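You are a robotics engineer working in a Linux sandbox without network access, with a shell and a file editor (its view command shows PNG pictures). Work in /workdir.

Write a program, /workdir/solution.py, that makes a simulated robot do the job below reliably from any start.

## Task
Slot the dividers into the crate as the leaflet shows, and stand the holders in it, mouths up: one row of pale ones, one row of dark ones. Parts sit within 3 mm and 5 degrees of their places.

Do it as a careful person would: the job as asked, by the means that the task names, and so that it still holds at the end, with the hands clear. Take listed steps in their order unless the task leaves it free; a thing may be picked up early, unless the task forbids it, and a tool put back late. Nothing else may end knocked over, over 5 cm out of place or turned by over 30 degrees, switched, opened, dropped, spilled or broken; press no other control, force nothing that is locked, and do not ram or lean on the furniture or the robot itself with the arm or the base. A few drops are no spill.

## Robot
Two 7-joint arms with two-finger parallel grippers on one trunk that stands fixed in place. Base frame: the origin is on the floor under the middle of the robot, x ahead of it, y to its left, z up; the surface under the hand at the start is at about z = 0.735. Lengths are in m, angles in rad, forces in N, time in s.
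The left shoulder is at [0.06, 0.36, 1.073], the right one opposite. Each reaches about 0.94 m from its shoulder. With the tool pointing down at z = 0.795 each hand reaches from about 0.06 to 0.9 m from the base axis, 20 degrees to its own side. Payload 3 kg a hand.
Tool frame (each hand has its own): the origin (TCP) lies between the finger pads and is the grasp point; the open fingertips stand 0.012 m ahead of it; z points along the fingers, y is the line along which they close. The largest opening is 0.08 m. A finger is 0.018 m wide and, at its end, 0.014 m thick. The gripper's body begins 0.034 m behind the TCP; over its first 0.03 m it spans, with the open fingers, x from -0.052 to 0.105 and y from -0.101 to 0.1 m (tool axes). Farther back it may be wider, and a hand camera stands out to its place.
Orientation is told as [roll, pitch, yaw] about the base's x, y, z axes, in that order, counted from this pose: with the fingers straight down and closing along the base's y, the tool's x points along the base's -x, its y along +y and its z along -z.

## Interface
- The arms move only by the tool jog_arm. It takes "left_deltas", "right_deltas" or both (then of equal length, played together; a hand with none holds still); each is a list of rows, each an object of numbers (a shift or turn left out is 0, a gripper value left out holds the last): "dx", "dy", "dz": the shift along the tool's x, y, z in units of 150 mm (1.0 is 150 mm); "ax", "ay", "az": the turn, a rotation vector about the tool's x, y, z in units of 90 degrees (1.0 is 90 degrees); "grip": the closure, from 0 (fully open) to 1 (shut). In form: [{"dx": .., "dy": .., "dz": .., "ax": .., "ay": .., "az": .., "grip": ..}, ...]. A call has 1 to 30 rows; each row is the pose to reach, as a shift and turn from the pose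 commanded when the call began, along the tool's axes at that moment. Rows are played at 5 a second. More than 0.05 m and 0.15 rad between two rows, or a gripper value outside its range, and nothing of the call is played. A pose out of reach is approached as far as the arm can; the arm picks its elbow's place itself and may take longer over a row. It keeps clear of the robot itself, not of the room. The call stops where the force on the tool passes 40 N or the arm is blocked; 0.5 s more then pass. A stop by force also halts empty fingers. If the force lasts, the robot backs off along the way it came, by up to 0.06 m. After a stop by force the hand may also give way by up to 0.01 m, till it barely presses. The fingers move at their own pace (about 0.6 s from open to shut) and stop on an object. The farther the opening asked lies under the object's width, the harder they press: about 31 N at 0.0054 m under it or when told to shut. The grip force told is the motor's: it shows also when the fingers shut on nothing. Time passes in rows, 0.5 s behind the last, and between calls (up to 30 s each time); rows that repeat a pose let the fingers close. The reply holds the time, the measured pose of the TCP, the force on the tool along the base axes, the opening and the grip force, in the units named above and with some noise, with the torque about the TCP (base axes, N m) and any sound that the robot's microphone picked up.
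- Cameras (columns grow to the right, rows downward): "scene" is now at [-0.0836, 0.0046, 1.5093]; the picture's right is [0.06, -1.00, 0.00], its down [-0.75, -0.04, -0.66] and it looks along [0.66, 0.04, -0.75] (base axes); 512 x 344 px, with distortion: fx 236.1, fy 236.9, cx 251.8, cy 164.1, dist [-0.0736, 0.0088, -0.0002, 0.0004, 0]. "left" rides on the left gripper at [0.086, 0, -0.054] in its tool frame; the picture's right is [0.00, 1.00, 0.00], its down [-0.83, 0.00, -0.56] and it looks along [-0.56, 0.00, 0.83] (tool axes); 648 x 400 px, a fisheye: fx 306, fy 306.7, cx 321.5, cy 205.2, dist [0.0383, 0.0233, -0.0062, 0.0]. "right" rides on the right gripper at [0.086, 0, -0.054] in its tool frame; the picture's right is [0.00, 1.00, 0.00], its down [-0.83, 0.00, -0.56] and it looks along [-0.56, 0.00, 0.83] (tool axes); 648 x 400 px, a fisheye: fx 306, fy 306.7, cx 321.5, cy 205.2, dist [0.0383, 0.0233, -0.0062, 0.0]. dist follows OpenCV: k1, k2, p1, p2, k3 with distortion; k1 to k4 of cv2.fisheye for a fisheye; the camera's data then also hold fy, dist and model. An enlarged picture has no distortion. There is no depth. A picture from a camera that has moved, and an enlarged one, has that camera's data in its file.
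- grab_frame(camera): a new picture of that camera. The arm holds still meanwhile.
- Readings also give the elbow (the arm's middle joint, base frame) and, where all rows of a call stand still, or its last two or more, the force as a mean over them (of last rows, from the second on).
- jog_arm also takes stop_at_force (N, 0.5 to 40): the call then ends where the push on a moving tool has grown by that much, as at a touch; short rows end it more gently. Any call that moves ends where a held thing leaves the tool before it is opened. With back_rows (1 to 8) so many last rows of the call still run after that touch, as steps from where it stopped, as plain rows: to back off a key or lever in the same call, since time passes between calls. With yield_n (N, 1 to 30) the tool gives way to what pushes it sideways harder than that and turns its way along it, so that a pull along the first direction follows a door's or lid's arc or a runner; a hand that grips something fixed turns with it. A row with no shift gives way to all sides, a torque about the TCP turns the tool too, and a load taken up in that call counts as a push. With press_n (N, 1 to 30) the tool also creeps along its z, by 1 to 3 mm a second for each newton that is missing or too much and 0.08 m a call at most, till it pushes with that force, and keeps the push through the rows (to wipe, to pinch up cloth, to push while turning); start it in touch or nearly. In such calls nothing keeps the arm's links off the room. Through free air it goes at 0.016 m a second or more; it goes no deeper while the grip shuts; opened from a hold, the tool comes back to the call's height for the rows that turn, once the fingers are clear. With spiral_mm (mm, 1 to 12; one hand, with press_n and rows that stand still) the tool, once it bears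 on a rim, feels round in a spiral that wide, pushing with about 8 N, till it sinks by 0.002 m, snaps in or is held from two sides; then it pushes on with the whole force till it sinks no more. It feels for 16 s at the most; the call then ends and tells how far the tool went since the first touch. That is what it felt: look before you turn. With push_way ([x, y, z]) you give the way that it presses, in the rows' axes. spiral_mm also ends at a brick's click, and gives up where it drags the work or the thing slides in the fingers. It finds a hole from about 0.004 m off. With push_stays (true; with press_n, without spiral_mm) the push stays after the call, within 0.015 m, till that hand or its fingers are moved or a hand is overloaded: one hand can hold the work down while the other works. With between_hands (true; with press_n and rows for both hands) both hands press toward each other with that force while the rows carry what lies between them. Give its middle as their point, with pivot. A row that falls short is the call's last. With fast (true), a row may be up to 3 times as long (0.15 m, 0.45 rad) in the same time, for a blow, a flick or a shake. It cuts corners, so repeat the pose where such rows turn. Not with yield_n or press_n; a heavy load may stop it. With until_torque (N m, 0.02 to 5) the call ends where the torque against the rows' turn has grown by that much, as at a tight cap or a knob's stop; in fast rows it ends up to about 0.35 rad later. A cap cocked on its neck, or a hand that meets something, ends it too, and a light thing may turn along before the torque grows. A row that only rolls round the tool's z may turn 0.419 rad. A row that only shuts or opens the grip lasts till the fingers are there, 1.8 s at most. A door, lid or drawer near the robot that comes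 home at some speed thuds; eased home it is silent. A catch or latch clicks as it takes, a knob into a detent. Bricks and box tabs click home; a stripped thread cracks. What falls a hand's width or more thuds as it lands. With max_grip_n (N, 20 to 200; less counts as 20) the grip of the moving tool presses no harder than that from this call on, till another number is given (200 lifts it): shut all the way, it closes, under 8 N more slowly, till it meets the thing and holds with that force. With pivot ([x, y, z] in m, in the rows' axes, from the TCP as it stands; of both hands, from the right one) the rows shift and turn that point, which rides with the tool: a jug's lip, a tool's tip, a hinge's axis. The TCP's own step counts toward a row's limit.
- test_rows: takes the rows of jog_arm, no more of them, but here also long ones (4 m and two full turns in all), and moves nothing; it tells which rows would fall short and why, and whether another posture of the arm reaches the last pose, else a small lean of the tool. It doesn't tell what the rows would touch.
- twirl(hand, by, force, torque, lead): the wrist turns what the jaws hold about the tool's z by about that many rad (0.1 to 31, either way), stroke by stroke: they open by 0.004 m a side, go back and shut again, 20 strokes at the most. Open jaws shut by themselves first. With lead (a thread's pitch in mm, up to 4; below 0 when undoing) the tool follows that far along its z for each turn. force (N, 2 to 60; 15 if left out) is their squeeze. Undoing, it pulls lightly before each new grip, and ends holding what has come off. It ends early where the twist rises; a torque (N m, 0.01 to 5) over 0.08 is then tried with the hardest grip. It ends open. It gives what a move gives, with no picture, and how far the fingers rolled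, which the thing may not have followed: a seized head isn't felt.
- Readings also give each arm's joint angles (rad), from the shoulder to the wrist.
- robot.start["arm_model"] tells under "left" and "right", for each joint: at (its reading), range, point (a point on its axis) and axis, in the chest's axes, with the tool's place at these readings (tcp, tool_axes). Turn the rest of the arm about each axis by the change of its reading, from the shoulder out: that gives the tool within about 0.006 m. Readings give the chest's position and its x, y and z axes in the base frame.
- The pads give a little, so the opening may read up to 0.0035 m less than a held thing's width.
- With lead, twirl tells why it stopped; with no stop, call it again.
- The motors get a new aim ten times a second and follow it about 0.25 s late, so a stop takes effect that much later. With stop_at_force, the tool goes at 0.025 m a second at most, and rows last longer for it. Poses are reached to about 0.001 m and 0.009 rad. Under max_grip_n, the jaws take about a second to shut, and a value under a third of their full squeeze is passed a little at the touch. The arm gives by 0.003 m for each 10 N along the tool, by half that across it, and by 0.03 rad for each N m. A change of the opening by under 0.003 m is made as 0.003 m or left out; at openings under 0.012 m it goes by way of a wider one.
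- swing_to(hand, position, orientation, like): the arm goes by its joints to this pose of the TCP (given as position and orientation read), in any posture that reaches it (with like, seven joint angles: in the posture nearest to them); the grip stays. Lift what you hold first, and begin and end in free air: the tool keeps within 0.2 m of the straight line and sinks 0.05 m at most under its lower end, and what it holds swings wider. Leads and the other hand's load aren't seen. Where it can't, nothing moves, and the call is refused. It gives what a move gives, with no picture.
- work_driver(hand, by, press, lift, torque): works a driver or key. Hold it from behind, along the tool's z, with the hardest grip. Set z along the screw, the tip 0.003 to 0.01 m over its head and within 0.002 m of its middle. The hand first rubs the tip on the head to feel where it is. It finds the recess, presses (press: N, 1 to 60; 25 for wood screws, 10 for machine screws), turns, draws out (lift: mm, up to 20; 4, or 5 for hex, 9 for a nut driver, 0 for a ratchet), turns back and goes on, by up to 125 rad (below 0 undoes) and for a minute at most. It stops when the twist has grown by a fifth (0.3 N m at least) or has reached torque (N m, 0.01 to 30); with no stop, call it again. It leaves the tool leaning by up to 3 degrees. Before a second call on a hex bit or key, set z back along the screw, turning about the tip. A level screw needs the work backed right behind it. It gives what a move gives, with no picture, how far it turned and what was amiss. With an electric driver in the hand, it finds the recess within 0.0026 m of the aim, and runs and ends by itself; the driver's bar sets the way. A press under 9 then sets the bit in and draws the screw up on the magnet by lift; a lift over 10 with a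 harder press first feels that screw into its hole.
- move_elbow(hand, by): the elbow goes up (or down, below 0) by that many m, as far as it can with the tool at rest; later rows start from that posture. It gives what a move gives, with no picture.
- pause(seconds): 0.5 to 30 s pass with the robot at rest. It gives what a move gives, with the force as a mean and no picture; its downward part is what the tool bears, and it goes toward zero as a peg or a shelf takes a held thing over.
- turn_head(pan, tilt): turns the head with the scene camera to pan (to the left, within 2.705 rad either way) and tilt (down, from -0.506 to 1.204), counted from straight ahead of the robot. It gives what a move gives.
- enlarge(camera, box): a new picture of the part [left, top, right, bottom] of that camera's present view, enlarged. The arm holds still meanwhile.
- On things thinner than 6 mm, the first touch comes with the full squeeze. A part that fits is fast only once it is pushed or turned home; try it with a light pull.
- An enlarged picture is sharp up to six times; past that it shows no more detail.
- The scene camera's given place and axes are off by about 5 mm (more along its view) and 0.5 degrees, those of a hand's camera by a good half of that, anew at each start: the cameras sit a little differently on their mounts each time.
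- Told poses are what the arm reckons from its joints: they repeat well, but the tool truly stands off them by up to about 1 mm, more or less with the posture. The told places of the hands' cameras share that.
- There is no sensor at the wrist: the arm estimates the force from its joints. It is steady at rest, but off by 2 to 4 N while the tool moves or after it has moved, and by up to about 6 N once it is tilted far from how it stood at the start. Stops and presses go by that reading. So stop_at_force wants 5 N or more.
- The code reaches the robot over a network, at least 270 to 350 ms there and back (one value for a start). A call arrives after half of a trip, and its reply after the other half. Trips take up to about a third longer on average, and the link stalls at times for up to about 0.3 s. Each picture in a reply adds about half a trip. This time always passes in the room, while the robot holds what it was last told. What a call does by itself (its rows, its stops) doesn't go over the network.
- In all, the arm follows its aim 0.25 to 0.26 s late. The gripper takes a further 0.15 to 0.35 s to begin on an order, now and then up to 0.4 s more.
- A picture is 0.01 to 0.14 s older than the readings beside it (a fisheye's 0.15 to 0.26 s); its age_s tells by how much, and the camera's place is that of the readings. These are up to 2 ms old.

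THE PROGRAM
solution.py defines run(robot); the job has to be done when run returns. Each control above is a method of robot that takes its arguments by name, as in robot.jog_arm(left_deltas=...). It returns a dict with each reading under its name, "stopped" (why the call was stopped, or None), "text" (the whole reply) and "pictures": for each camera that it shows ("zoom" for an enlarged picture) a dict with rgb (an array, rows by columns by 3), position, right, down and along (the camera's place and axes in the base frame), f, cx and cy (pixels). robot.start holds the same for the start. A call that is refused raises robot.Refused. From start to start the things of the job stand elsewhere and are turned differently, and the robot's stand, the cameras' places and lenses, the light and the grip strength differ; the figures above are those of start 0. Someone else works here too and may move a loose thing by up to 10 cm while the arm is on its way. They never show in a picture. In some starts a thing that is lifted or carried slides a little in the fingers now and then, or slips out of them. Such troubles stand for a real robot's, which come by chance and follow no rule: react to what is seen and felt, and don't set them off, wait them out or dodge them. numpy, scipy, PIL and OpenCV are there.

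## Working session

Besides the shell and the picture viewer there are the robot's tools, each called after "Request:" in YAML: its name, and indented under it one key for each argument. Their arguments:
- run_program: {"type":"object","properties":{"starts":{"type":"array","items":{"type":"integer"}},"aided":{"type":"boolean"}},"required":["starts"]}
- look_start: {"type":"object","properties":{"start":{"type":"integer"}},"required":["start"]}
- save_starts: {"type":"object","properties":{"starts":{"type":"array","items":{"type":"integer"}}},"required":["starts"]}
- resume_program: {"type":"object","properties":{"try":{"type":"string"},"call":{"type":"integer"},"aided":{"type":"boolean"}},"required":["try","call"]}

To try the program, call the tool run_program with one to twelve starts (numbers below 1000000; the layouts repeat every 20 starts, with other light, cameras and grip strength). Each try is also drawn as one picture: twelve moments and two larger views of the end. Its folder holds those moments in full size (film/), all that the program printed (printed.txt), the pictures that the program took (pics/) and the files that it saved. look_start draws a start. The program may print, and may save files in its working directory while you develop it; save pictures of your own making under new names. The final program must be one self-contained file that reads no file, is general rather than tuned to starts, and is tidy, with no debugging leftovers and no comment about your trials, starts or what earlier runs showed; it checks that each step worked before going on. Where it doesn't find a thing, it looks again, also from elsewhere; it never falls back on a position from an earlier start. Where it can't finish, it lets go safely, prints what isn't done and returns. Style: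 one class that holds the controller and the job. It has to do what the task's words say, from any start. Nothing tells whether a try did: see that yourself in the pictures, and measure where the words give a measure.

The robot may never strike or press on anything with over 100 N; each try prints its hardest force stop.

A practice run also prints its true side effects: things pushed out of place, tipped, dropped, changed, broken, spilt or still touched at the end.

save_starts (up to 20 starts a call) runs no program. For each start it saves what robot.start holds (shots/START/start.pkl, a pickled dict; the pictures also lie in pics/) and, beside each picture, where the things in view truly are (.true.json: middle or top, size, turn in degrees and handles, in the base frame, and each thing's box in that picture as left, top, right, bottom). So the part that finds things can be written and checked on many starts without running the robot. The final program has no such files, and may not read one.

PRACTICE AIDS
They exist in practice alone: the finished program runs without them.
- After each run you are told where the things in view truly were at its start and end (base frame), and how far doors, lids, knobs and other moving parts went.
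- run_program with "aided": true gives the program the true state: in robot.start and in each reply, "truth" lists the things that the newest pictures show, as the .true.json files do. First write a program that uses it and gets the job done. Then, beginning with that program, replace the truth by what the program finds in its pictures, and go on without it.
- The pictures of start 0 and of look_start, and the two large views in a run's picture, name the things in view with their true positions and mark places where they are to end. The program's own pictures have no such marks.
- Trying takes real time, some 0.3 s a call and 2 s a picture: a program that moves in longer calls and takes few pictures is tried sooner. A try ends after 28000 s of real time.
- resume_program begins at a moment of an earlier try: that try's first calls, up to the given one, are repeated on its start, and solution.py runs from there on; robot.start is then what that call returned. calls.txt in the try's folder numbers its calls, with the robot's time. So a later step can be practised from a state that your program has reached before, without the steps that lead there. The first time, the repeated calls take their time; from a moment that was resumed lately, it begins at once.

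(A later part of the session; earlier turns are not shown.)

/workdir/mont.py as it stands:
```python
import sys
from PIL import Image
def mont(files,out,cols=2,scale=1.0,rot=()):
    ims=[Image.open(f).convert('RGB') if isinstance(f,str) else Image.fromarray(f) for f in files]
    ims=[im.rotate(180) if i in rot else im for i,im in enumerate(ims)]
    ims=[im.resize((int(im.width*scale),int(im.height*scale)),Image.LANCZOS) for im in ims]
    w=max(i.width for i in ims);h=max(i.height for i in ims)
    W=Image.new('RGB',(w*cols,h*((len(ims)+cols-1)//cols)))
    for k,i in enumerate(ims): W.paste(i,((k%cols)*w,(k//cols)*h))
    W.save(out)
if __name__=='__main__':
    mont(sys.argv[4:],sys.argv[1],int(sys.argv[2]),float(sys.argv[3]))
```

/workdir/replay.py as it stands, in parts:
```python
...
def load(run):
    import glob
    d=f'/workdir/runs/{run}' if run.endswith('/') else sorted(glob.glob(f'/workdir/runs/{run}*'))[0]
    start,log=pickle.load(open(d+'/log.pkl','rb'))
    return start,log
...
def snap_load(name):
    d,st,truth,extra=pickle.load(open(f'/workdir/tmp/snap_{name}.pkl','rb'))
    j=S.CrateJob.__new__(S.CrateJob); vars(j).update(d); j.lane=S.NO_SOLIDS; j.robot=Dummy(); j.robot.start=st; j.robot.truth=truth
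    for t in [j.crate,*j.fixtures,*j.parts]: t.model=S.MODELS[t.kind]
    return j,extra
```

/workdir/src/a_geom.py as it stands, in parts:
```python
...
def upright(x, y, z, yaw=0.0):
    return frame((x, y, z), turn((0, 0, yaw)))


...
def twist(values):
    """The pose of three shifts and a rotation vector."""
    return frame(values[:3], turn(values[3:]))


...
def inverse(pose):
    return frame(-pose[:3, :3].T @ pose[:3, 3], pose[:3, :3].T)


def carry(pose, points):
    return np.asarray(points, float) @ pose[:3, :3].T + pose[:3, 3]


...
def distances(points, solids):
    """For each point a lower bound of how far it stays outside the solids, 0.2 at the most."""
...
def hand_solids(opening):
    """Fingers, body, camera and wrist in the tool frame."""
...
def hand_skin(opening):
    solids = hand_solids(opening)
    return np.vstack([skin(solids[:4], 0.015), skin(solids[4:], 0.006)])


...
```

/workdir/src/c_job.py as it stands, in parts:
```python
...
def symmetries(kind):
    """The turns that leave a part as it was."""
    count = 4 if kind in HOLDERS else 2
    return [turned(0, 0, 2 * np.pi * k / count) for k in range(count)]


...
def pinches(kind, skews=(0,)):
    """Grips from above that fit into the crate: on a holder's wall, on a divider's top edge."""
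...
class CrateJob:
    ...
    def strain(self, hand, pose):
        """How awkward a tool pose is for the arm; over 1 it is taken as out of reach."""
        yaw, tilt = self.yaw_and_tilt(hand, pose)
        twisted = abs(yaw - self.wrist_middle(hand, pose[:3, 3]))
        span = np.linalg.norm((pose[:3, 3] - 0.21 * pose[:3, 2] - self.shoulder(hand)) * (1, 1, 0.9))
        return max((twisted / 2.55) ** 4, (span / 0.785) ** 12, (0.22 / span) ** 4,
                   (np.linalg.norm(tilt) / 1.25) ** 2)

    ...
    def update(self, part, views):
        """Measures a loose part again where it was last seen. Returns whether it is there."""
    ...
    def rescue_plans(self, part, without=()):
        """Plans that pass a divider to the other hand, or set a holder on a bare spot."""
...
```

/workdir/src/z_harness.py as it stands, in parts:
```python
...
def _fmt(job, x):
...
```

```bash
cd /workdir && sed -n 800,1162p src/c_job.py
```

```text
            cost = max(self.cost(hand, tool, 0, [part, *without]) for tool in stroke)
            cost += extra + 20 * np.linalg.norm(shift) + 4 * abs(tilt) + self.effort(hand, part, start)
            if cost < UNFIT:
                plans.append(Record(cost=cost, hand=hand, part=part, grip=None,
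                                    tools=[start, stroke[-1], then], goal=frame(shift) @ part.pose))
        return plans

    def clearing_plans(self, part, planners):
        """Plans that move a loose holder out of the way of a planner's work on this part."""
        holders = [p for p in self.parts if p.kind in HOLDERS and p.state == "loose" and p is not part]
        plans = next(filter(None, (planner(part, holders) for planner in planners)), None)
        if not plans:
            return []
        options = []
        for plan in sorted(plans, key=lambda plan: plan.cost)[:12]:
            lane = np.vstack([carry(pose, hand_solids(plan.grip.opening if plan.grip else 0))
                              for tool in plan.tools for pose in self.approach(tool)])
            blocking = [p for p in holders if distances(carry(p.pose, skin(p.model.hull, 0.005)), lane).min() < 0.005]
            options.append((plan.cost + 3 * len(blocking), blocking or [p for p in holders if p.astray], lane))
        _, blocking, self.lane = min(options, key=lambda option: option[0])
        return ([plan for holder in blocking for plan in self.rescue_plans(holder)]
                or [plan for holder in blocking if holder.astray for plan in self.drag_plans(holder)])

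    def plans(self, kind):
        """Lists of moves toward placing a part of this kind, from the plainest to the last resort."""
        loose = [part for part in self.parts if part.kind == kind and part.state == "loose"]
        astray, standing = ([part for part in loose if part.astray == flag] for flag in (True, False))
        direct, rescue, drag = self.direct_plans, self.rescue_plans, self.drag_plans
        for parts, planners in ((astray, (direct, rescue)), (standing, (direct,)),
                                (astray, (drag,)), (standing, (rescue,))):
            for planner in planners:
                yield [plan for part in parts for plan in planner(part)]
            yield [plan for part in parts for plan in self.clearing_plans(part, planners)]

    def next_plan(self, kind):
        """The best next move that the arm can reach."""
        for plans in self.plans(kind):
            for plan in sorted(plans, key=lambda plan: plan.cost)[:24]:
                pick, put = plan.tools[:2]
                self.stand_by(OTHER[plan.hand], pick[:3, 3])
                stops = [self.approach(pick)[3], pick, self.approach(pick)[-1], self.approach(put)[-1], put]
                if self.in_reach(plan.hand, stops):
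                    return plan
        return None

    # ---- handling parts

    def holding(self, hand):
        """Whether the part is still in the fingers; if not, it counts as lost."""
        load = self.held[hand]
        if load and (abs(self.opening(hand) - load.grip.width) > 0.004 + 0.08 * load.grip.width
                     or not self.squeezing(hand)):
            load.pose = self.tool(hand) @ load.grasp
            self.trace("lost", load, self.opening(hand))
            load.state, self.held[hand] = "lost", None
            self.set_opening(hand, max(load.grip.opening, min(self.opening(hand) + 0.01, MAX_OPENING)))
        return self.held[hand] is not None

    def close_on(self, hand, part, grip):
        """Shuts the fingers. Returns whether they hold the part as planned."""
        self.set_opening(hand, 0)
        self.trace("gripped", part, self.opening(hand), grip.width)
        excess = self.opening(hand) - grip.width
        if not (self.squeezing(hand) and -0.003 - 0.05 * grip.width < excess < 0.004 + 0.024 * abs(grip.skew)):
            self.set_opening(hand, grip.opening)
            return False
        part.state, part.grip, part.grasp, self.held[hand] = "held", grip, inverse(grip.pose), part
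        return True

    def hover(self, plan, opening):
        """Brings the hand over a part and measures it from there. Returns whether it is there."""
        hand, part, tool = plan.hand, plan.part, plan.tools[0]
        part.failures.append((hand, tool))
        above = tool @ upright(0, 0, -0.10)
        above[2, 3] += max(0, SAFE_LEVEL - 0.01 - carry(above, hand_skin(opening))[:, 2].min())
        if not self.travel(hand, above, opening):
            return False
        views = [self.look(hand)]
        if part.astray or part.kind not in HOLDERS:
            views.append(self.zoom_on(part))
        if not self.update(part, views):
            part.state = "lost"
        return part.state == "loose"

    def drag(self, plan):
        """Presses lightly on a part and draws it along. Afterwards it has to be found again."""
        hand, part, before = plan.hand, plan.part, plan.part.pose
        if not self.hover(plan, 0) or np.abs(part.pose - before)[:3, 3].max() > 0.005:
            return
        start, end = plan.tools[:2]
        self.move(hand, start @ upright(0, 0, -0.10))
        self.move(hand, upright(0, 0, -0.008) @ start, 0.005, stop_at_force=6)
        self.trace("drag", untwist(inverse(start) @ self.tool(hand)))
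        if np.linalg.norm(start[:3, 3] - self.tool(hand)[:3, 3]) < 0.015:
            self.move(hand, frame((end - start)[:3, 3]) @ self.aim[hand], 0.006,
                      press_n=7, push_way=(-start[2, :3]).tolist())
            self.aim[hand], part.pose = self.tool(hand), plan.goal
            self.trace("dragged", untwist(inverse(end) @ self.tool(hand)))
        self.back_off(hand, 0.10)
        part.state = "lost"

    def pick(self, plan):
        """Looks at the part from near, grips it and lifts it. Returns success."""
        hand, part, grip, tool = plan.hand, plan.part, plan.grip, plan.tools[0]
        if not self.hover(plan, grip.opening):
            return False
        goal = part.pose @ plan.symmetry @ grip.way_in
        if np.abs(goal - tool).max() > 0.002 and self.cost(hand, goal, grip.opening, [part]) > UNFIT:
            return False
        self.move(hand, goal @ upright(0, 0, -0.10 if part.astray else -0.035))
        self.move(hand, goal, 0.005, stop_at_force=8)
        short_by = np.linalg.norm(goal[:3, 3] - self.tool(hand)[:3, 3])
        self.trace("descended", short_by)
        if short_by > 0.005 or not self.close_on(hand, part, grip):
            self.back_off(hand, 0.08)
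            part.state = "lost"
            return False
        part.failures.pop()
        way = part.pose[:3, 2] if lean(part.pose) < 0.5 else UP
        self.move(hand, frame(0.06 * way) @ self.aim[hand], 0.012)
        return self.holding(hand)

    def release(self, hand, pose):
        """Opens the fingers on a part that rests at this pose, and draws the hand back."""
        load = self.held[hand]
        self.set_opening(hand, load.grip.opening)
        load.state, load.pose, self.held[hand] = "loose", pose, None
        self.back_off(hand, 0.10)

    def sight(self, hand):
        """Measures the crate and the part that is held over it. Returns the tool's pose in the
        picture and how far the part has moved in the fingers, or None if either is gone."""
        if not self.holding(hand):
            return None
        view = self.look(hand)
        self.held[hand].pose = view.tool @ self.held[hand].grasp
        if not (self.update_crate([view])
                or self.update_crate([self.look(OTHER[hand]), self.zoom_on(self.crate)])):
            return None
        moved = self.measure_load(hand, view)
        return None if moved is None else (view.tool, moved)

    def align(self, hand, place, height, tolerance):
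        """Brings the held part exactly over its place, going by the cameras. Returns success."""
        load = self.held[hand]
        for attempt in range(5):
            seen = self.sight(hand)
            if not seen:
                return False
            goal = upright(0, 0, height) @ self.crate.pose @ place @ inverse(load.grasp)
            ends = carry(load.grasp, load.model.hull[0, :4])
            off = np.abs(carry(goal, ends) - carry(seen[0], ends))
            self.trace("off", off.max(0))
            if off[:, :2].max() < tolerance + 0.0002 * attempt and off.max() < 0.003:
                return True
            if off[:, :2].max() > 0.03 and height < SAFE_HEIGHT:
                return False
            self.move(hand, goal @ inverse(seen[0]) @ self.aim[hand])
        return False

    def lower(self, hand, place, level):
        """Lowers the held part straight down to a level over its seat, or on to the seat.
        Returns whether it got there without shifting in the fingers."""
        load = self.held[hand]
        seat = (self.crate.pose @ place @ inverse(load.grasp))[2, 3]
        goal = upright(0, 0, seat + (level or -0.003) - self.aim[hand][2, 3]) @ self.aim[hand]
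        for force in (9,) if load.kind in HOLDERS else (10, 14, 18):
            self.move(hand, goal, 0.005, stop_at_force=force)
            left = self.tool(hand)[2, 3] - seat - level
            self.trace("lowered", level, left, self.readings[hand + "_ft_force"])
            if left < 0.002 or not self.holding(hand):
                break
        seen = self.sight(hand)
        return bool(seen) and seen[1] < 0.003 and left < 0.003

    def insert(self, hand, place):
        """One try at getting the held part from high over its place down on to the crate's floor."""
        load, rim = self.held[hand], CRATE_H - CRATE_FLOOR
        if load.kind in HOLDERS:
            return (self.align(hand, place, SAFE_HEIGHT, 0.0008)
                    and self.lower(hand, place, 0.02) and self.lower(hand, place, 0))
        return (self.align(hand, place, SAFE_HEIGHT, 0.004)
                and self.move(hand, upright(0, 0, rim + 0.01) @ self.crate.pose @ place @ inverse(load.grasp), 0.02)
                and self.align(hand, place, rim + 0.01, 0.0005)
                and self.lower(hand, place, rim - 0.01) and self.lower(hand, place, 0))

    def put(self, hand):
        """Puts the held part into the crate and checks that it sits there."""
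        load = self.held[hand]
        for _ in range(4):
            cost, place, suited = self.best_place(hand, load, load.grip, load.grasp)
            if cost > UNFIT:
                return
            over = upright(0, 0, SAFE_HEIGHT) @ self.crate.pose @ suited @ inverse(load.grasp)
            if self.travel(hand, over) and self.insert(hand, suited):
                self.release(hand, self.crate.pose @ suited)
                load.state, load.place, load.astray = "placed", place, False
                view = self.look(hand)
                self.update_crate([view])
                self.check(load, [view])
                return
            self.rise(hand, max(0, over[2, 3] - self.aim[hand][2, 3]), 0.01)
            if not self.holding(hand):
                return

    def set_down(self, hand, goal):
        """Sets the held part down at a pose outside the crate."""
        load = self.held[hand]
        high = upright(0, 0, SAFE_LEVEL - TABLE) @ goal
        self.travel(hand, high @ inverse(load.grasp))
        if self.holding(hand):
            self.measure_load(hand, self.look(hand))
            self.move(hand, high @ inverse(load.grasp))
            self.move(hand, upright(0, 0, -0.004) @ goal @ inverse(load.grasp), 0.005, stop_at_force=8)
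        if self.holding(hand):
            self.trace("set down", untwist(inverse(goal) @ self.tool(hand) @ load.grasp))
            self.release(hand, goal)
            load.astray = lean(goal) > 0.1
            if not self.update(load, [self.look(hand)]):
                load.state = "lost"

    def take_over_grip(self, giver, part):
        """The best pinch and symmetry by which the other hand can take the held divider, or None."""
        taker, options = OTHER[giver], []
        for pinch, symmetry in product(pinches(part.kind), symmetries(part.kind)):
            tool = part.pose @ symmetry @ pinch.pose
            if hands_apart(part.grip, self.tool(giver), pinch, tool) and self.strain(taker, tool) < 2:
                cost = self.best_place(taker, part, pinch, inverse(pinch.pose))[0]
                options.append((cost + pinch.cost + self.strain(taker, tool), pinch, symmetry))
        return min(options, key=lambda option: option[0])[1:] if options else None

    def hand_over(self, plan):
        """Passes the held divider to the other hand. Returns success."""
        giver, taker, part = plan.hand, OTHER[plan.hand], plan.part
        if not (self.travel(giver, plan.tools[1]) and self.holding(giver)):
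            return False
        part.astray = True
        choice = self.measure_load(giver, self.look(giver)) is not None and self.take_over_grip(giver, part)
        if not choice:
            return False
        pinch, symmetry = choice
        near = part.pose @ symmetry @ pinch.pose @ upright(0, 0, -0.08)
        if not (self.cross(taker, near @ upright(0, 0, -0.08), pinch.opening) and self.move(taker, near)):
            return False
        self.measure_load(giver, self.look(giver))
        self.update(part, [self.look(taker), self.zoom_on(part)])
        goal = part.pose @ symmetry @ pinch.pose
        self.move(taker, goal @ upright(0, 0, -0.035))
        self.move(taker, goal, 0.005, stop_at_force=8)
        opening = part.grip.opening
        if not (self.holding(giver) and self.close_on(taker, part, pinch)):
            self.back_off(taker, 0.08)
            return False
        self.held[giver] = None
        self.set_opening(giver, opening)
        self.back_off(giver, 0.14)
        return self.holding(taker)

    def let_go(self, hand):
        """Sets down what the hand still holds: a holder on a bare spot, a divider in its rack."""
        if not self.holding(hand):
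            return
        load = self.held[hand]
        if load.kind in HOLDERS:
            goal = self.best_rest(hand, load, load.grip, load.grasp)[1]
        else:
            racks = [rack.pose @ symmetry for rack in self.fixtures for symmetry in symmetries(load.kind)
                     if rack.kind == load.kind + " rack" and self.stands_free(load, rack.pose)]
            goal = min(racks, default=None,
                       key=lambda pose: self.cost(hand, pose @ inverse(load.grasp), load.grip.opening, [load]))
        if goal is None or self.cost(hand, goal @ inverse(load.grasp), load.grip.opening, [load]) > UNFIT:
            x, y, _ = (self.free_spots(load, 0.05) or [load.pose[:3, 3]])[0]
            goal = upright(x, y, 0) @ frame(axes=self.tool(hand)[:3, :3]) @ load.grasp
            goal[2, 3] += TABLE - carry(goal, load.model.hull[0])[:, 2].min()
        self.set_down(hand, goal)

    def check(self, part, views):
        """Whether a placed part sits in its place. If not, it is loose or lost again."""
        place = self.crate.pose @ part.place
        fit = fit_pose(views, part.model, place, self.hiding(part), (0.003, 0.003, 0, 0, 0, 0.05))
        miss = untwist(inverse(place) @ fit.pose)
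        self.trace("check", part, fit, miss)
        if fit.score < 0.45 and fit.count > 40:
            part.state = "lost"
        elif part.kind in HOLDERS and (np.hypot(*miss[:2]) > 0.0025 or abs(miss[5]) > np.radians(4)):
            part.state, part.pose, part.astray = "loose", fit.pose, True
        return part.state == "placed"

    def settle(self, part, views):
        """Counts a part as placed if it was found standing in one of its places."""
        for place, symmetry in product(self.free_places(part.kind), symmetries(part.kind)):
            miss = untwist(inverse(self.crate.pose @ place @ symmetry) @ part.pose)
            if np.linalg.norm(miss[:3]) < 0.003 and np.linalg.norm(miss[3:]) < np.radians(5):
                part.state, part.place, part.astray = "placed", place, False
                self.check(part, views)

    def inspect(self, kinds):
        """Looks at the placed parts of these kinds from two sides. Returns whether all sit well."""
        hand = max(HANDS, key=lambda h: -abs(self.aim[h][1, 3] - self.crate.pose[1, 3]))
        yaw = heading(self.crate.pose) + np.pi / 2
        views = self.study(hand, self.crate.pose[:3, 3], yaw - SIDE[hand] * np.array([-0.5, 1.0]))
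        if not views or not self.update_crate(views):
            views = self.look_around()
            self.update_crate(views)
        return all([self.check(part, views) for part in self.parts
                    if part.kind in kinds and part.state == "placed"])

    # ---- the job

    def trace(self, *items):
        pass

    def carry_out(self, plan):
        hand = plan.hand
        if plan.grip is None:
            self.drag(plan)
        elif self.pick(plan):
            if plan.grip.taker:
                if self.hand_over(plan):
                    self.put(OTHER[hand])
            elif plan.goal is None:
                self.put(hand)
            else:
                self.set_down(hand, plan.goal)
        for hand in HANDS:
            self.let_go(hand)

    def fill(self, kinds):
        """Places all parts of these kinds, kind after kind, and inspects them. Returns success."""
        for _ in range(40):
            if any(part.state == "lost" for part in self.parts) and not self.find_lost():
                return False
            kind = next((kind for kind in kinds if self.free_places(kind)), None)
            if kind is None:
                if self.inspect(kinds):
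                    return True
                continue
            plan = self.next_plan(kind) or self.find_lost() and self.next_plan(kind)
            if not plan:
                return False
            self.trace("plan", plan.part, plan.hand, plan.cost, plan.grip)
            self.carry_out(plan)
        return False

    def run(self):
        try:
            done = self.get_bearings() and self.fill(("long", "short")) and self.fill(HOLDERS)
        except self.robot.Refused as refusal:
            print("The robot refused a call:", refusal)
            done = False
        for hand in HANDS:
            with suppress(self.robot.Refused):
                self.let_go(hand)
                self.park(hand)
        if done:
            print("Done: the dividers and both rows of holders are in the crate.")
        else:
            print("Not done. Still to be put into the crate:",
                  {kind: len(self.free_places(kind)) for kind in COUNTS})


def run(robot):
    CrateJob(robot).run()
```

```bash
cd /workdir && cat replay.py t24.py ev.sh show.sh build.sh src/y_drill.py src/y_resume.py; ls; ls tries 2>/dev/null | tail -30
```

```text
"""Offline replay: runs the current code against a logged run as long as the call names agree."""
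import pickle, sys, cv2, numpy as np, importlib
np.set_printoptions(precision=4,suppress=True,linewidth=200)
import solution as S
from mont import mont
def load(run):
    import glob
    d=f'/workdir/runs/{run}' if run.endswith('/') else sorted(glob.glob(f'/workdir/runs/{run}*'))[0]
    start,log=pickle.load(open(d+'/log.pkl','rb'))
    return start,log
def decoded(reply):
    r=dict(reply); r.setdefault('text','')
    r['pictures']={k:dict(p,rgb=cv2.imdecode(p['rgb'],1) if p['rgb'].ndim<3 else p['rgb']) for k,p in reply['pictures'].items()}
    return r
class End(Exception): pass
class Fake:
    class Refused(Exception): pass
    def __init__(s,run,upto=10**9):
        s.start,s.log=load(run); s.k=0; s.upto=upto
    def __getattr__(s,name):
        def call(**kw):
            if s.k>=min(len(s.log),s.upto) or s.log[s.k][0]!=name: raise End((s.k,name))
            s.k+=1
            return decoded(s.log[s.k-1][2])
        return call
def job(run,upto=10**9):
    return S.CrateJob(S._Spy(Fake(run,upto)))
def draw(view,items,scale=2,others=np.zeros((0,8,3))):
    im=cv2.resize(view.lens['rgb'],None,fx=scale,fy=scale,interpolation=cv2.INTER_CUBIC)
    for model,pose in items:
        P=S.carry(pose,model.points); s=S.in_sight(view,P,np.vstack([S.carry(pose,model.solids),others]))
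        for u,v in (S.project(view,P[s])+0.5)*scale-0.5: cv2.circle(im,(int(round(u*16)),int(round(v*16))),14,(0,255,255),-1,cv2.LINE_AA,4)
    return im
def views_of(case):
    out=[]
    for v in case['views']:
        w=S.make_view(v['camera'],dict(v['pic'],rgb=cv2.imdecode(v['pic']['rgb'],1)),v['error'])
        w.hands,w.tool,w.opening,w.told=v['hands'],v['tool'],v['opening'],v['told']; out.append(w)
    return out
def cases(run): return pickle.load(open(f'/workdir/runs/{run}/cases.pkl','rb'))
def snap_save(j,name,extra=None):
    d={k:v for k,v in vars(j).items() if k!='robot'}
    st=dict(j.robot.start)
    pickle.dump((d,st,j.robot.truth,extra),open(f'/workdir/tmp/snap_{name}.pkl','wb'))
class Dummy:
    class Refused(Exception): pass
    n=0; clock=0
def snap_load(name):
    d,st,truth,extra=pickle.load(open(f'/workdir/tmp/snap_{name}.pkl','rb'))
    j=S.CrateJob.__new__(S.CrateJob); vars(j).update(d); j.lane=S.NO_SOLIDS; j.robot=Dummy(); j.robot.start=st; j.robot.truth=truth
    for t in [j.crate,*j.fixtures,*j.parts]: t.model=S.MODELS[t.kind]
    return j,extra
from replay import *
import time
for name in sys.argv[1:]:
    j,_=snap_load(name)
    ALONE=True
    for p in [p for p in j.parts if p.astray and p.state=='loose']:
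        print('==',name,p.kind,S.carry(p.pose,S.middle(p.model)).round(3),'x',p.pose[:3,0].round(2),'z',p.pose[:3,2].round(2),[q.kind for q in j.parts if q.state=='loose' and not q.astray and q.kind in('long','short')])
        keep=j.parts
        j.parts=[q for q in j.parts if q is p or q.kind!=p.kind or q.state!='loose']
        t=time.time()
        for k,pl in enumerate(j.plans(p.kind)):
            if pl:
                q=min(pl,key=lambda q:q.cost)
                print('  stage',k,len(pl),q.hand,q.part.kind,round(q.cost,1),S._fmt(j,q.grip),'tool',q.tools[0][:3,3].round(3),q.tools[0][:3,2].round(2),'to',q.tools[1][:3,3].round(3),round(time.time()-t),'s',flush=True)
        j.parts=keep
#!/bin/bash
# ev.sh run [from to]
awk -v a=${2:-0} -v b=${3:-9999} '{ if (match($0,/^ *\[[0-9]+/)) { n=substr($0,RSTART,RLENGTH); gsub(/[^0-9]/,"",n); cur=n+0 } if (cur>=a && cur<=b) print }' runs/$1/printed.txt | grep -E "DROP|plan|fallen|standing|\] lost|TEXT|^real|one|drag|set down|CAP" | grep -vE "would fall|row 1'\]|plan .*l0\.0 .*w[56] sk0(\.0)?\] *$" | sed -E "s/ s0\.[0-9]+( b[0-9]+)? err/ err/; s/ e\[[^]]*\]//g; s/, /,/g; s/ [0-9]+s\]/]/; s/err [^t]* t/t/; s/stopped in row/stop/; s/the force on the tool passed its limit/force/; s/\(the readings.*//; s/([0-9]\.[0-9])[0-9]{3} /\1 /; s/\.0([],\ ])/\1/g; s/out of reach,approached as far as the arm can/oor/; s/ \(1 is at the shoulder\)//" | cut -c1-${W:-140}
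#!/bin/bash
# show.sh run from to [pattern-to-drop]
awk -v a=$2 -v b=$3 '{ if (match($0,/^ *\[[0-9]+/)) { n=substr($0,RSTART,RLENGTH); gsub(/[^0-9]/,"",n); cur=n+0 } if (cur>=a && cur<=b) print }' runs/$1*/printed.txt | grep -v '^ *$' | grep -vE "${4:-ZZZ}" | sed -E 's/ s0\.[0-9]+( b[0-9]+)? err/ err/; s/stopped in row ([0-9]+) \([a-z]+ hand\): the forc[e]?( on the tool changed by as much as was asked)?/stop\1/; s/ e\[[^]]*\]//g; s/, /,/g; s/ [0-9]+s\]/]/; s/(load [a-z]+)\([^ ]+ [^ ]+ [^ ]+/\1(/; s/(0\.[0-9][0-9])[0-9][0-9] /\1 /g;' | cut -c1-${W:-150}
#!/bin/bash
cd /workdir; cat src/a_geom.py src/b_vision.py src/c_job.py src/z_harness.py $(for x in "$@"; do echo src/y_$x.py; done) > solution.py; python3 -c "import solution"

# dev: lets parts fall on purpose at some point of the carry, to practise the recovery
_rng = None
_play = CrateJob.play
def _play_drop(job, hand, poses, opening=None, **options):
    load = job.held[hand]
    if load and job.drop_at is not None and not options and opening is None and load.grip.width < 0.01:
        path = np.cumsum(np.linalg.norm(np.diff([job.aim[hand][:3, 3]] + [p[:3, 3] for p in poses], axis=0), axis=1))
        k = int(np.searchsorted(path, job.drop_at))
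        if k < min(len(poses), 26):
            poses = poses[:k + 2]
            rows = [job.row(hand, p, 0.02 if i >= k - 1 else None) for i, p in enumerate(poses + [poses[-1]] * 2)]
            job.readings.update(job.robot.jog_arm(**{hand + "_deltas": rows})); job.aim[hand] = job.tool(hand)
            job.drop_at = None
            job.set_opening(hand, 0); job.trace("DROP", job.tool(hand)[:3, 3])
            return False
        job.drop_at -= path[-1]
    return _play(job, hand, poses, opening, **options)
CrateJob.play = _play_drop
def _snap(job):
    _pickle.dump(({k: v for k, v in vars(job).items() if k != "robot"}, dict(job.robot.start), job.robot.truth, None), open(f"snap_{job.robot.n}.pkl", "wb"))
_pick, _find_lost, _next_plan, _init = CrateJob.pick, CrateJob.find_lost, CrateJob.next_plan, CrateJob.__init__
def _init_drill(job, robot):
    global _rng
    _init(job, robot); job.drop_at = None; job.picks = {}
    _rng = np.random.default_rng(int(abs(job.robot.start["left_position"][0]) * 1e4) + DRILL_SEED)
def _pick_drill(job, plan):
    job.drop_at = None; kind = plan.part.kind
    if plan.goal is None and not plan.part.astray:
        job.picks[kind] = job.picks.get(kind, 0) + 1
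        if job.picks[kind] in DRILL.get(kind, ()): job.drop_at = _rng.uniform(*DRILL_RANGE)
    return _pick(job, plan)
def _find_drill(job):
    job.drop_at = None; _snap(job); return _find_lost(job)
def _next_drill(job, kind):
    if any(p.astray and p.state == "loose" for p in job.parts): _snap(job)
    return _next_plan(job, kind)
CrateJob.__init__, CrateJob.pick, CrateJob.find_lost, CrateJob.next_plan = _init_drill, _pick_drill, _find_drill, _next_drill
DRILL, DRILL_SEED, DRILL_RANGE = dict(long=(1,), short=(1,), pale=(1, 3), dark=(2,)), 1, (0.13, 0.26)

# dev: goes on from a saved state
def run(robot):
    spy = _Spy(robot); t0 = _time.time(); c0 = _time.process_time()
    d, st, truth, _ = _pickle.load(open(open("/workdir/tmp/resume.txt").read().split()[0], "rb"))
    job = CrateJob.__new__(CrateJob); vars(job).update(d); job.lane = NO_SOLIDS; job.robot = spy; spy.start = st; spy.truth = truth
    for t in [job.crate, *job.fixtures, *job.parts]: t.model = MODELS[t.kind]
    job.fixtures = [f for f in job.fixtures if f.kind not in COUNTS] + [f for f in job.fixtures if f.kind in COUNTS]
    try:
        targets = [p for p in job.parts if p.state == "lost" or p.state == "loose" and p.astray]
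        for _ in range(10):
            if any(p.state == "lost" for p in job.parts) and not job.find_lost():
                job.trace("RESUME not found"); break
            left = [p for p in targets if p.state != "placed"]
            if not left:
                job.trace("RESUME ok"); break
            _pickle.dump(({k: v for k, v in vars(job).items() if k != "robot"}, st, spy.truth, None), open(f"snap_r{spy.n}.pkl", "wb"))
            plan = job.next_plan(left[0].kind)
            if plan is None:
                job.trace("RESUME no plan"); break
            job.trace("plan", plan.part, plan.hand, plan.cost, plan.grip)
            job.carry_out(plan)
        job.park(*HANDS)
    except SystemExit:
        print("DEV CAP")
    finally:
        print("real", round(_time.time() - t0), "cpu", round(_time.process_time() - c0), "calls", spy.n, " " * 2500)
        _pickle.dump((st, spy.log), open("log.pkl", "wb"))
build.sh
cal.pkl
cam.py
cap.py
chk.py
dev.py
ev.sh
make_final.py
mont.py
pics
replay.py
runs
shots
show.sh
solution.py
src
start0
t1.py
t10.py
t11.py
t12.py
t13.py
t14.py
t15.py
t16.py
t17.py
t18.py
t19.py
t2.py
t20.py
t21.py
t22.py
t23.py
t24.py
t25.py
t26.py
t27.py
t28.py
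t29.py
t3.py
t30.py
t31.py
t4.py
t5.py
t6.py
t7.py
t8.py
t9.py
tmp
```

```bash
cd /workdir && ./show.sh 018_start9 255 300 | cut -c1-200; echo; ./ev.sh 018_start9 600 760 | head -50; ls runs/018_start9/*.pkl | tr '\n' ' '; echo;  ls runs/018_start18/*.pkl | tr '\n' ' '
```

```text
[255] crate crate(0.456,0.002,0.770 y-86.9 l0.0 err 0.5,0.2,0.0 0.1d t0) 0.83 m[0.0,-0.9,-0.0,0.8,0.3,0.4]
[255] update dark(0.504,0.261,0.794 y35.9 l0.0 err -0.7,1.0,0.0 -0.1d t0) 0.76 m[0.2,-0.0,0.5,1.6,-1.2,0.0]
[255] update pale(0.625,0.201,0.794 y88.8 l0.0 err -0.4,0.3,0.0 0.8d t0) 0.76 m[0.1,-0.1,0.1,-0.3,0.1,-0.7]
[255] update pale(0.305,0.243,0.794 y-0.2 l0.0 err -0.4,-0.2,0.0 0.8d t0) 0.82 m[0.2,0.1,0.4,0.1,-0.4,0.3]
[255] update dark(0.607,0.420,0.794 y61.5 l0.0 err -0.7,-0.1,0.0 0.5d t0) 0.71 m[0.3,-0.0,0.5,0.5,-0.9,-2.9]
[255] update pale(0.402,-0.451,0.794 y22.0 l0.0 err -0.0,0.2,0.0 -0.0d t0) 0.79 m[-0.0,0.1,0.5,0.4,0.0,2.0]
[255] update dark(0.325,-0.274,0.794 y55.6 l0.0 err -0.8,-0.6,0.0 0.6d t0) 0.76 m[-0.1,-0.0,0.6,-0.6,0.1,-1.9]
[255] update pale(0.410,0.492,0.794 y23.9 l0.0 err -1.0,-0.2,0.0 -0.1d t0) 0.82 m[0.1,0.0,0.7,-0.2,0.1,-0.4]
[255] update dark(0.343,0.369,0.794 y30.5 l0.0 err -1.4,-0.1,0.0 0.5d t0) 0.72 m[0.2,0.0,0.6,0.3,-0.3,-0.3]
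[255] update short(0.489,-0.360,0.772 y0.0 l0.0 err -0.6,0.0,0.0 0.0d t0) 0.71 m[-0.0,-0.2,0.4,-0.1,0.2,-4.3]
[265] fits 0.05 0.02 0.87 0.87 0.87 0.87 0.23 0.87 0.35 0.22 0.87 0.87 0.23 0.25 0.87 0.24 0.87 0.71 0.39 0.87 0.87 0.71 0.71 0.71 0.87 0.25 0.35 0.87
[265] fits 0.87 0.71 0.87 0.71 0.87 0.71 0.87 0.71
[265] fallen short(0.495,-0.303,0.764 y158.8 l90.1 err -0.7,0.2,0.5 -0.2d t90) fit[s0.87 n462]
[267] plan short(0.495,-0.303,0.764 y158.8 l90.1 err -0.7,0.2,0.5 -0.2d t90) right 10.33 grip[[20.0,8.0,29.0] z[0.0,-1.0,0.0] w58 sk0.0 taker-0.056]
[270] update short(0.495,-0.303,0.764 y158.8 l90.1 err -0.7,0.2,0.5 -0.2d t90) 0.88 m[-1.2,-1.6,0.1,-3.7,0.8,-1.0]
[272] descended 0.0004
[273] gripped short(0.496,-0.303,0.763 y158.8 l89.9 err 0.4,-0.2,-1.0 -0.2d t90) 0.05 0.0580
[278]   fits 0.76 0.77 m[0.3,0.1,-0.9,5.5,3.1,4.3]
[278] load short( err 0.6,-0.3,0.6 0.1d t45) 0.76 m[0.4,0.1,-0.9,5.7,4.1,3.4]
[283]   fits 0.74 0.74 m[0.3,0.0,-0.9,1.5,4.1,5.0]
[283] load short( err -0.6,0.3,-0.6 0.1d t45) 0.74 m[0.3,0.0,-0.9,1.5,4.1,5.0]
[285] set down m[0.9,84.5,85.2,5.8,4.0,-4.3]
[288] update short(0.484,0.394,0.758 y-179.9 l45.2 err 13.8,-15.7,19.8 7.1d t90) 0.46 m[16.7,-21.3,-1.8,-171.4,-72.9,-97.1]
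[298] crate crate(0.456,0.002,0.770 y-86.9 l0.0 err -0.4,0.1,0.0 0.1d t0) 0.83 m[-0.0,-0.2,0.2,0.7,-0.0,-0.4]
[298] update dark(0.504,0.261,0.794 y35.9 l0.0 err -0.5,3.1,0.0 -2.1d t0) 0.77 m[-1.6,-1.7,0.5,1.5,-1.2,28.5]
[298] update pale(0.625,0.201,0.794 y88.8 l0.0 err -0.3,0.4,0.0 0.8d t0) 0.77 m[-0.1,0.3,0.2,-0.2,0.3,1.2]
[298] update pale(0.305,0.243,0.794 y-0.2 l0.0 err -0.2,-0.1,0.0 0.8d t0) 0.82 m[-0.1,-0.0,0.5,0.1,-0.6,0.3]
[298] update dark(0.607,0.420,0.794 y61.3 l0.0 err -3.6,2.1,0.0 -2.7d t0) 0.70 m[-0.5,-3.5,0.5,0.0,-0.9,66.5]
[298] update pale(0.402,-0.451,0.794 y22.1 l0.0 err -0.1,0.3,0.0 0.1d t0) 0.80 m[0.1,0.2,0.6,0.4,-0.1,-5.3]
[298] update dark(0.325,-0.274,0.794 y55.5 l0.0 err 0.2,-0.7,0.0 -0.5d t0) 0.75 m[0.1,1.3,0.7,-0.5,0.2,16.8]
[298] update pale(0.410,0.492,0.794 y23.9 l0.0 err -0.9,-0.1,0.0 -0.1d t0) 0.79 m[-0.1,-0.0,0.7,-0.3,0.1,-1.0]
[298] update dark(0.343,0.369,0.794 y30.5 l0.0 err -1.3,0.0,0.0 0.5d t0) 0.71 m[-0.2,0.1,0.7,0.3,-0.3,3.0]
[298] update short(0.489,-0.360,0.772 y-0.2 l0.0 err -0.6,-0.1,0.0 -0.2d t0) 0.77 m[-0.3,0.4,0.6,-0.0,0.1,3.4]

[612] set down m[-0,0.4,1.2,5.7,1,0.8]
[647] plan pale(0.235,0.303,0.767 y112.4 l87.2 t87) left 9.1 grip[[10,0,25] z[-0.91,0,0.42] w60 sk0]
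[661] set down m[0.7,-0.3,-0.8,-0.1,3.2,-5.4]
[665] plan pale(0.365,0.467,0.767 y7.5 l86.9 t87) left 8.1 grip[[7,0,60] z[-1,0,-0] w64 sk0]
[679] set down m[1.1,-0.1,0.2,0.1,-2.9,2.1]
[683] plan pale(0.424,0.409,0.767 y-1.4 l87 t87) left 8.1 grip[[7,0,60] z[-1,0,-0] w64 sk0]
[697] set down m[0.1,-0.4,0.5,1.6,3.6,1.3]
[701] plan pale(0.424,0.408,0.767 y-1.1 l86.7 t87) left 8.1 grip[[7,0,60] z[-1,0,-0] w64 sk0]
[715] set down m[0.8,0.1,-0.4,-3.1,-4.5,-4.1]
[719] plan pale(0.424,0.409,0.767 y-2.4 l87.3 t87) left 8.1 grip[[7,0,60] z[-1,0,-0] w64 sk0]
[733] set down m[0.6,0.2,-0.2,-1,-1.3,-1.5]
[737] plan pale(0.424,0.408,0.767 y0.8 l86.6 t87) left 3.6 grip[[14,0,95] z[-0.91,0,-0.42] w67 sk0]
   [738] TEXT ['left hand oor: row 10 (row 10: joint 4 at its end; short by 0.01 m and 0.052 rad)']
[740] plan pale(0.424,0.408,0.767 y0.8 l86.6 t87) left 8.1 grip[[7,0,60] z[-1,0,-0] w64 sk0]
[754] set down m[0.6,0.6,0.2,2.8,-0.3,0.4]
[759] plan pale(0.424,0.409,0.767 y2.1 l86.6 t87) left 8.1 grip[[7,0,60] z[-1,0,-0] w64 sk0]
runs/018_start9/cases.pkl runs/018_start9/log.pkl runs/018_start9/snap_144.pkl runs/018_start9/snap_165.pkl runs/018_start9/snap_244.pkl runs/018_start9/snap_265.pkl runs/018_start9/snap_288.pkl runs/018_start9/snap_308.pkl runs/018_start9/snap_328.pkl runs/018_start9/snap_362.pkl runs/018_start9/snap_371.pkl runs/018_start9/snap_391.pkl runs/018_start9/snap_400.pkl runs/018_start9/snap_420.pkl runs/018_start9/snap_48.pkl runs/018_start9/snap_491.pkl runs/018_start9/snap_537.pkl runs/018_start9/snap_558.pkl runs/018_start9/snap_566.pkl runs/018_start9/snap_577.pkl runs/018_start9/snap_596.pkl runs/018_start9/snap_615.pkl runs/018_start9/snap_643.pkl runs/018_start9/snap_664.pkl runs/018_start9/snap_682.pkl runs/018_start9/snap_69.pkl runs/018_start9/snap_700.pkl runs/018_start9/snap_718.pkl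 runs/018_start9/snap_736.pkl runs/018_start9/snap_738.pkl runs/018_start9/snap_757.pkl runs/018_start9/snap_767.pkl runs/018_start9/snap_788.pkl runs/018_start9/snap_807.pkl runs/018_start9/snap_825.pkl runs/018_start9/snap_845.pkl runs/018_start9/snap_856.pkl runs/018_start9/snap_876.pkl runs/018_start9/snap_905.pkl runs/018_start9/snap_922.pkl runs/018_start9/snap_942.pkl runs/018_start9/snap_961.pkl runs/018_start9/snap_980.pkl 
runs/018_start18/cases.pkl runs/018_start18/log.pkl runs/018_start18/snap_1016.pkl runs/018_start18/snap_1041.pkl runs/018_start18/snap_1068.pkl runs/018_start18/snap_1091.pkl runs/018_start18/snap_1115.pkl runs/018_start18/snap_1138.pkl runs/018_start18/snap_1162.pkl runs/018_start18/snap_1188.pkl runs/018_start18/snap_131.pkl runs/018_start18/snap_153.pkl runs/018_start18/snap_225.pkl runs/018_start18/snap_245.pkl runs/018_start18/snap_263.pkl runs/018_start18/snap_363.pkl runs/018_start18/snap_411.pkl runs/018_start18/snap_431.pkl runs/018_start18/snap_458.pkl runs/018_start18/snap_48.pkl runs/018_start18/snap_484.pkl runs/018_start18/snap_510.pkl runs/018_start18/snap_536.pkl runs/018_start18/snap_559.pkl runs/018_start18/snap_579.pkl runs/018_start18/snap_598.pkl runs/018_start18/snap_621.pkl runs/018_start18/snap_644.pkl runs/018_start18/snap_667.pkl runs/018_start18/snap_69.pkl runs/018_start18/snap_694.pkl runs/018_start18/snap_717.pkl runs/018_start18/snap_741.pkl runs/018_start18/snap_764.pkl runs/018_start18/snap_788.pkl runs/018_start18/snap_814.pkl runs/018_start18/snap_837.pkl runs/018_start18/snap_863.pkl runs/018_start18/snap_889.pkl runs/018_start18/snap_915.pkl runs/018_start18/snap_939.pkl runs/018_start18/snap_966.pkl runs/018_start18/snap_992.pkl 
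```

```bash
cd /workdir && cat src/z_harness.py; cat make_final.py
```

```text
# ======== development harness (not part of the final program)
import pickle as _pickle, time as _time
class _Spy:
    def __init__(s, robot):
        s.r = robot; s.start = robot.start; s.Refused = robot.Refused; s.n = 0; s.truth = robot.start.get("truth", []); s.log = []
        s.clock = 0; s.t0 = _time.time()
    def __getattr__(s, name):
        f = getattr(s.r, name)
        def call(**k):
            if s.n >= 1200 or _time.time() - s.t0 > 4500: raise SystemExit('dev cap')
            out = f(**k); s.n += 1
            s.truth = out.get("truth", s.truth); s.clock = out.get("clock", s.clock)
            extra = [l for l in out["text"].split("\n") if l and not l.startswith(("clock", "left_", "right_", "chest", "head pan", "taken", "left joints", "right joints"))]
            extra = [e for e in extra if "has an f, cx" not in e and "every row" not in e and "as was asked" not in e and "stops so far" not in e]
            if extra: print(f"   [{s.n}] TEXT", [e.split("; the commanded")[0] for e in extra])
            kept = {a: b for a, b in out.items() if a != "text" or name == "test_rows"}
            kept["pictures"] = {c: dict(p, rgb=cv2.imencode(".png", p["rgb"])[1]) for c, p in out.get("pictures", {}).items()}
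            s.log.append((name, k, kept))
            return out
        return call
_NAMES = {"crate": "carrying crate", "long": "long divider", "short": "short divider", "pale": "bare holder", "dark": "stained holder", "leaflet": "leaflet"}
_HH = {"crate": .035, "long": .029, "short": .029, "pale": .059, "dark": .059, "leaflet": .1325}
def _fmt(job, x):
    if isinstance(x, Record) and hasattr(x, "kind"):
        if "rack" in x.kind: return x.kind
        c = carry(x.pose, (0, 0, _HH[x.kind])); t = [t for t in job.robot.truth if t["name"] == _NAMES[x.kind]]
        s = f"{x.kind}({c[0]:.3f},{c[1]:.3f},{c[2]:.3f} y{np.degrees(heading(x.pose)):.1f} l{np.degrees(lean(x.pose)):.1f} s{x.score:.2f}" + (f" b{x.bright:.0f}" if hasattr(x, "bright") else "")
        if t:
            t = min(t, key=lambda t: np.linalg.norm(c - t["centre"])); d = (c - t["centre"]) * 1000
            s += f" err {d[0]:.1f},{d[1]:.1f},{d[2]:.1f} {wrap(np.degrees(heading(x.pose)) - t['yaw'], 90 if x.kind in HOLDERS else 180):.1f}d t{t['tilt']}"
        return s + ")"
    if isinstance(x, Record) and hasattr(x, "way_in"): return f"grip[{np.round(x.pose[:3,3]*1000).tolist()} z{np.round(x.pose[:3,2],2).tolist()} w{x.width*1000:.0f} sk{x.skew}" + (f" taker{x.taker.pose[0,3]}]" if x.taker else "]")
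    if isinstance(x, Record) and hasattr(x, "count"): return f"fit[s{x.score:.2f} n{x.count:.0f} e{np.round(x.errors * 1000, 1).tolist()}]"
    if isinstance(x, np.ndarray): return "m" + str(np.round(x * 1000, 1).tolist())
    if isinstance(x, dict): return str({k: _fmt(job, v) for k, v in x.items()})
    if isinstance(x, list) and x and isinstance(x[0], Record): return "".join("\n      " + _fmt(job, v) for v in x)
    if isinstance(x, float): return f"{x:.4f}"
    return str(x)[:40] if items_short(x) else str(x)
def items_short(x): return isinstance(x, str) and x.startswith("stopped")
_CASES = []
def _trace(job, *items):
    if items[0] == "views":
        return
        load = job.held[items[1]]
        vs = [dict(camera=v.camera, pic=dict(v.lens, rgb=cv2.imencode(".png", v.lens["rgb"])[1]), told=v.told.copy(), error=v.error.copy(), hands=v.hands, tool=v.tool, opening=v.opening) for v in items[2]]
        _CASES.append(dict(n=job.robot.n, hand=items[1], kind=load.kind, grip=load.grip.pose, grasp=load.grasp.copy(), views=vs, others=hulls(job.things()),
                           truth=[t for t in job.robot.truth if t["name"] == _NAMES[load.kind]], things=[(t.kind, t.pose.copy()) for t in job.things()]))
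        return
    print(f"[{job.robot.n} {job.robot.clock:.0f}s]", *[_fmt(job, x) for x in items], flush=True)
    if items[0] in ("truth", "lost"):
        print("   TRUTH", [(t["name"][:5], t["centre"], t["yaw"], t["tilt"]) for t in job.robot.truth if t["tilt"]])
CrateJob.trace = _trace
def run(robot):
    spy = _Spy(robot); t0 = _time.time(); c0 = _time.process_time()
    job = CrateJob(spy)
    try:
        job.run()
    except SystemExit:
        print('DEV CAP')
    finally:
        print("real", round(_time.time() - t0), "cpu", round(_time.process_time() - c0), "calls", spy.n)
        print(" " * 2500)
        _pickle.dump(_CASES, open("cases.pkl", "wb"))
        _pickle.dump((robot.start, spy.log), open("log.pkl", "wb"))
import re,ast
s=''.join(open(f'/workdir/src/{n}.py').read() for n in ('a_geom','b_vision','c_job'))
tree=ast.parse(s); drop=set()
for n in ast.walk(tree):
    if isinstance(n,ast.Expr) and isinstance(n.value,ast.Call) and getattr(n.value.func,'attr','')=='trace': drop|=set(range(n.lineno,n.end_lineno+1))
    if isinstance(n,ast.FunctionDef) and n.name=='trace': drop|=set(range(n.lineno,n.end_lineno+2))
s=''.join(l for k,l in enumerate(s.splitlines(True),1) if k not in drop).rstrip()+'\n'
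assert 'trace' not in s
open('/workdir/solution.py','w').write(s); compile(s,'s','exec'); print(len(s.splitlines()),'lines, longest',max(map(len,s.splitlines())))
```

```bash
cd /workdir && cat > t32.py <<'EOF'
from replay import *
import shutil
shutil.copy('runs/018_start9/snap_265.pkl','tmp/snap_h9.pkl')
j,_=snap_load('h9')
start,log=load('018_start9/')
part=[p for p in j.parts if p.astray and p.state=='loose'][0]
plans=sorted(j.rescue_plans(part),key=lambda p:p.cost)
for q in plans[:14]:
    g=q.grip
    solids=np.vstack([S.carry(g.pose@S.upright(0,0,-b),S.hand_solids(g.opening)) for b in (0,0.07)])
    print(q.hand,round(q.cost,2),S._fmt(j,g),'gap',S.distances(S.carry(g.taker.pose,S.hand_skin(g.taker.opening)),solids).min().round(4))
q=plans[0]
for k in range(272,279):
    print(k+1,log[k][0],{a:b for a,b in log[k][2].items() if a in('right_position','right_orientation','right_opening','right_grip_force')})
j.readings.update({a:b for a,b in log[274][2].items() if a!='pictures'})
part.grip=q.grip; part.state='held'; j.held['right']=part
part.grasp=S.twist(np.array([0.4,0.1,-0.9,5.7,4.1,3.4])/1000)@S.inverse(q.grip.pose)
part.pose=j.tool('right')@part.grasp
for pinch in S.pinches('short'):
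  for sym in S.symmetries('short'):
    tool=part.pose@sym@pinch.pose
    solids=np.vstack([S.carry(j.tool('right')@S.upright(0,0,-b),S.hand_solids(q.grip.opening)) for b in (0,0.07)])
    print(pinch.pose[0,3],sym[0,0],S.distances(S.carry(tool,S.hand_skin(pinch.opening)),solids).min().round(4),j.strain('left',tool))
EOF
python3 t32.py
```

```text
right 10.34 grip[[20.0, 8.0, 29.0] z[0.0, -1.0, 0.0] w58 sk0.0 taker-0.056] gap 0.0105
right 11.37 grip[[20.0, 10.0, 29.0] z[0.0, -1.0, 0.0] w58 sk0.0 taker-0.056] gap 0.012
left 11.83 grip[[20.0, 8.0, 29.0] z[0.0, -1.0, 0.0] w58 sk0.0 taker-0.056] gap 0.0105
right 12.57 grip[[20.0, 12.0, 29.0] z[0.0, -1.0, 0.0] w58 sk0.0 taker-0.056] gap 0.012
left 12.86 grip[[20.0, 10.0, 29.0] z[0.0, -1.0, 0.0] w58 sk0.0 taker-0.056] gap 0.012
left 14.06 grip[[20.0, 12.0, 29.0] z[0.0, -1.0, 0.0] w58 sk0.0 taker-0.056] gap 0.012
273 jog_arm {'right_position': [0.4774, -0.2957, 0.7714], 'right_orientation': [0.0, -0.001, -0.367], 'right_opening': 0.0568, 'right_grip_force': 36.4}
274 jog_arm {'right_position': [0.4775, -0.2962, 0.8317], 'right_orientation': [0.002, -0.001, -0.367], 'right_opening': 0.0568, 'right_grip_force': 35.7}
275 jog_arm {'right_position': [0.4417, -0.0096, 1.0266], 'right_orientation': [0.787, -0.002, 0.001], 'right_opening': 0.0568, 'right_grip_force': 35.5}
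276 grab_frame {}
277 enlarge {}
278 enlarge {}
279 jog_arm {'right_position': [0.4417, -0.01, 1.0265], 'right_orientation': [0.785, -0.002, 0.002], 'right_opening': 0.0568, 'right_grip_force': 36.3}
-0.02 1.0 -0.0239 0.3989200103756057
-0.02 -1.0 -0.0257 0.3989200103756057
-0.045 1.0 0.0009 0.3989200103756057
-0.045 -1.0 -0.0263 0.3989200103756057
-0.056 1.0 0.0101 0.3989200103756057
-0.056 -1.0 -0.0282 0.3989200103756057
```

```bash
cd /workdir && python3 - <<'EOF'
import pickle,numpy as np
np.set_printoptions(precision=3,suppress=True,linewidth=160)
st=pickle.load(open('runs/018_start9/log.pkl','rb'))[0]
m=st['arm_model']['left']
for k in m: print(k,np.array(m[k]).round(3).tolist())
P=np.array(m['point']);A=np.array(m['axis'])
from scipy.spatial.transform import Rotation as R
for q in np.linspace(*m['range'][3],12):
    w=P[3]+R.from_rotvec(A[3]*(q-m['at'][3])).apply(P[5]-P[3])
    print(round(q,2),np.linalg.norm(w-P[1]).round(3),np.linalg.norm(w-P[0]).round(3))
print(np.array(m['tcp'])-P[5])
EOF
./ev.sh 018_start18 400 560 | head -40
```

```text
at [0.115, -0.342, 0.136, 2.433, 0.053, 1.049, 0.218]
range [[-2.862, 2.862], [-1.728, 1.728], [-2.862, 2.862], [0.105, 3.037], [-2.862, 2.862], [-0.576, 3.124], [-3.648, 2.077]]
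point [[0.06, 0.36, 0.0], [0.06, 0.36, 0.0], [-0.045, 0.372, 0.298], [0.03, 0.352, 0.325], [0.394, 0.267, 0.205], [0.394, 0.267, 0.205], [0.48, 0.248, 0.098]]
axis [[0.0, 0.0, -1.0], [0.115, 0.993, 0.0], [0.333, -0.039, -0.942], [0.242, 0.969, 0.046], [-0.846, 0.187, 0.499], [0.216, 0.976, -0.0], [0.001, 0.0, 1.0]]
   [408] TEXT ['heard: thud']
[409] DROP m[486.6,412.5,981.2]
[410] lost pale(0.516,0.424,0.940 y-68.4 l0.2 t87) 0.0000
[431] fallen pale(0.404,0.452,0.766 y-152.4 l86.9 t87) fit[s0.75 n704]
[441] plan pale(0.404,0.452,0.766 y-152.4 l86.9 t87) left 8.3 grip[[7,0,88] z[-1,0,-0] w66 sk0]
[455] set down m[0.4,0.5,-0.3,0.5,0.8,0.3]
[467] plan pale(0.382,0.399,0.766 y1.4 l87.1 t87) left 8.1 grip[[7,0,30] z[-1,0,-0] w61 sk0]
[481] set down m[0.2,0.3,0.3,2.4,1.4,-7.9]
[493] plan pale(0.381,0.399,0.766 y-1.1 l87.2 t87) left 8.1 grip[[7,0,30] z[-1,0,-0] w61 sk0]
[507] set down m[0.9,-0.1,-0.9,-1,-1.4,5]
[519] plan pale(0.382,0.399,0.766 y0 l87 t87) left 8.1 grip[[7,0,30] z[-1,0,-0] w61 sk0]
[533] set down m[0.3,-0.3,0.7,-0.8,1.6,-2.5]
[542] plan pale(0.381,0.398,0.766 y1.9 l87.4 t87) left 8.1 grip[[7,0,30] z[-1,0,-0] w61 sk0]
[556] set down m[0.6,-0.9,-0.4,-4.3,-0.2,-0.5]Traceback (most recent call last):
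  File "<stdin>", line 5, in <module>
numpy._core._exceptions._UFuncOutputCastingError: Cannot cast ufunc 'multiply' output from dtype('float64') to dtype('bool') with casting rule 'same_kind'
```

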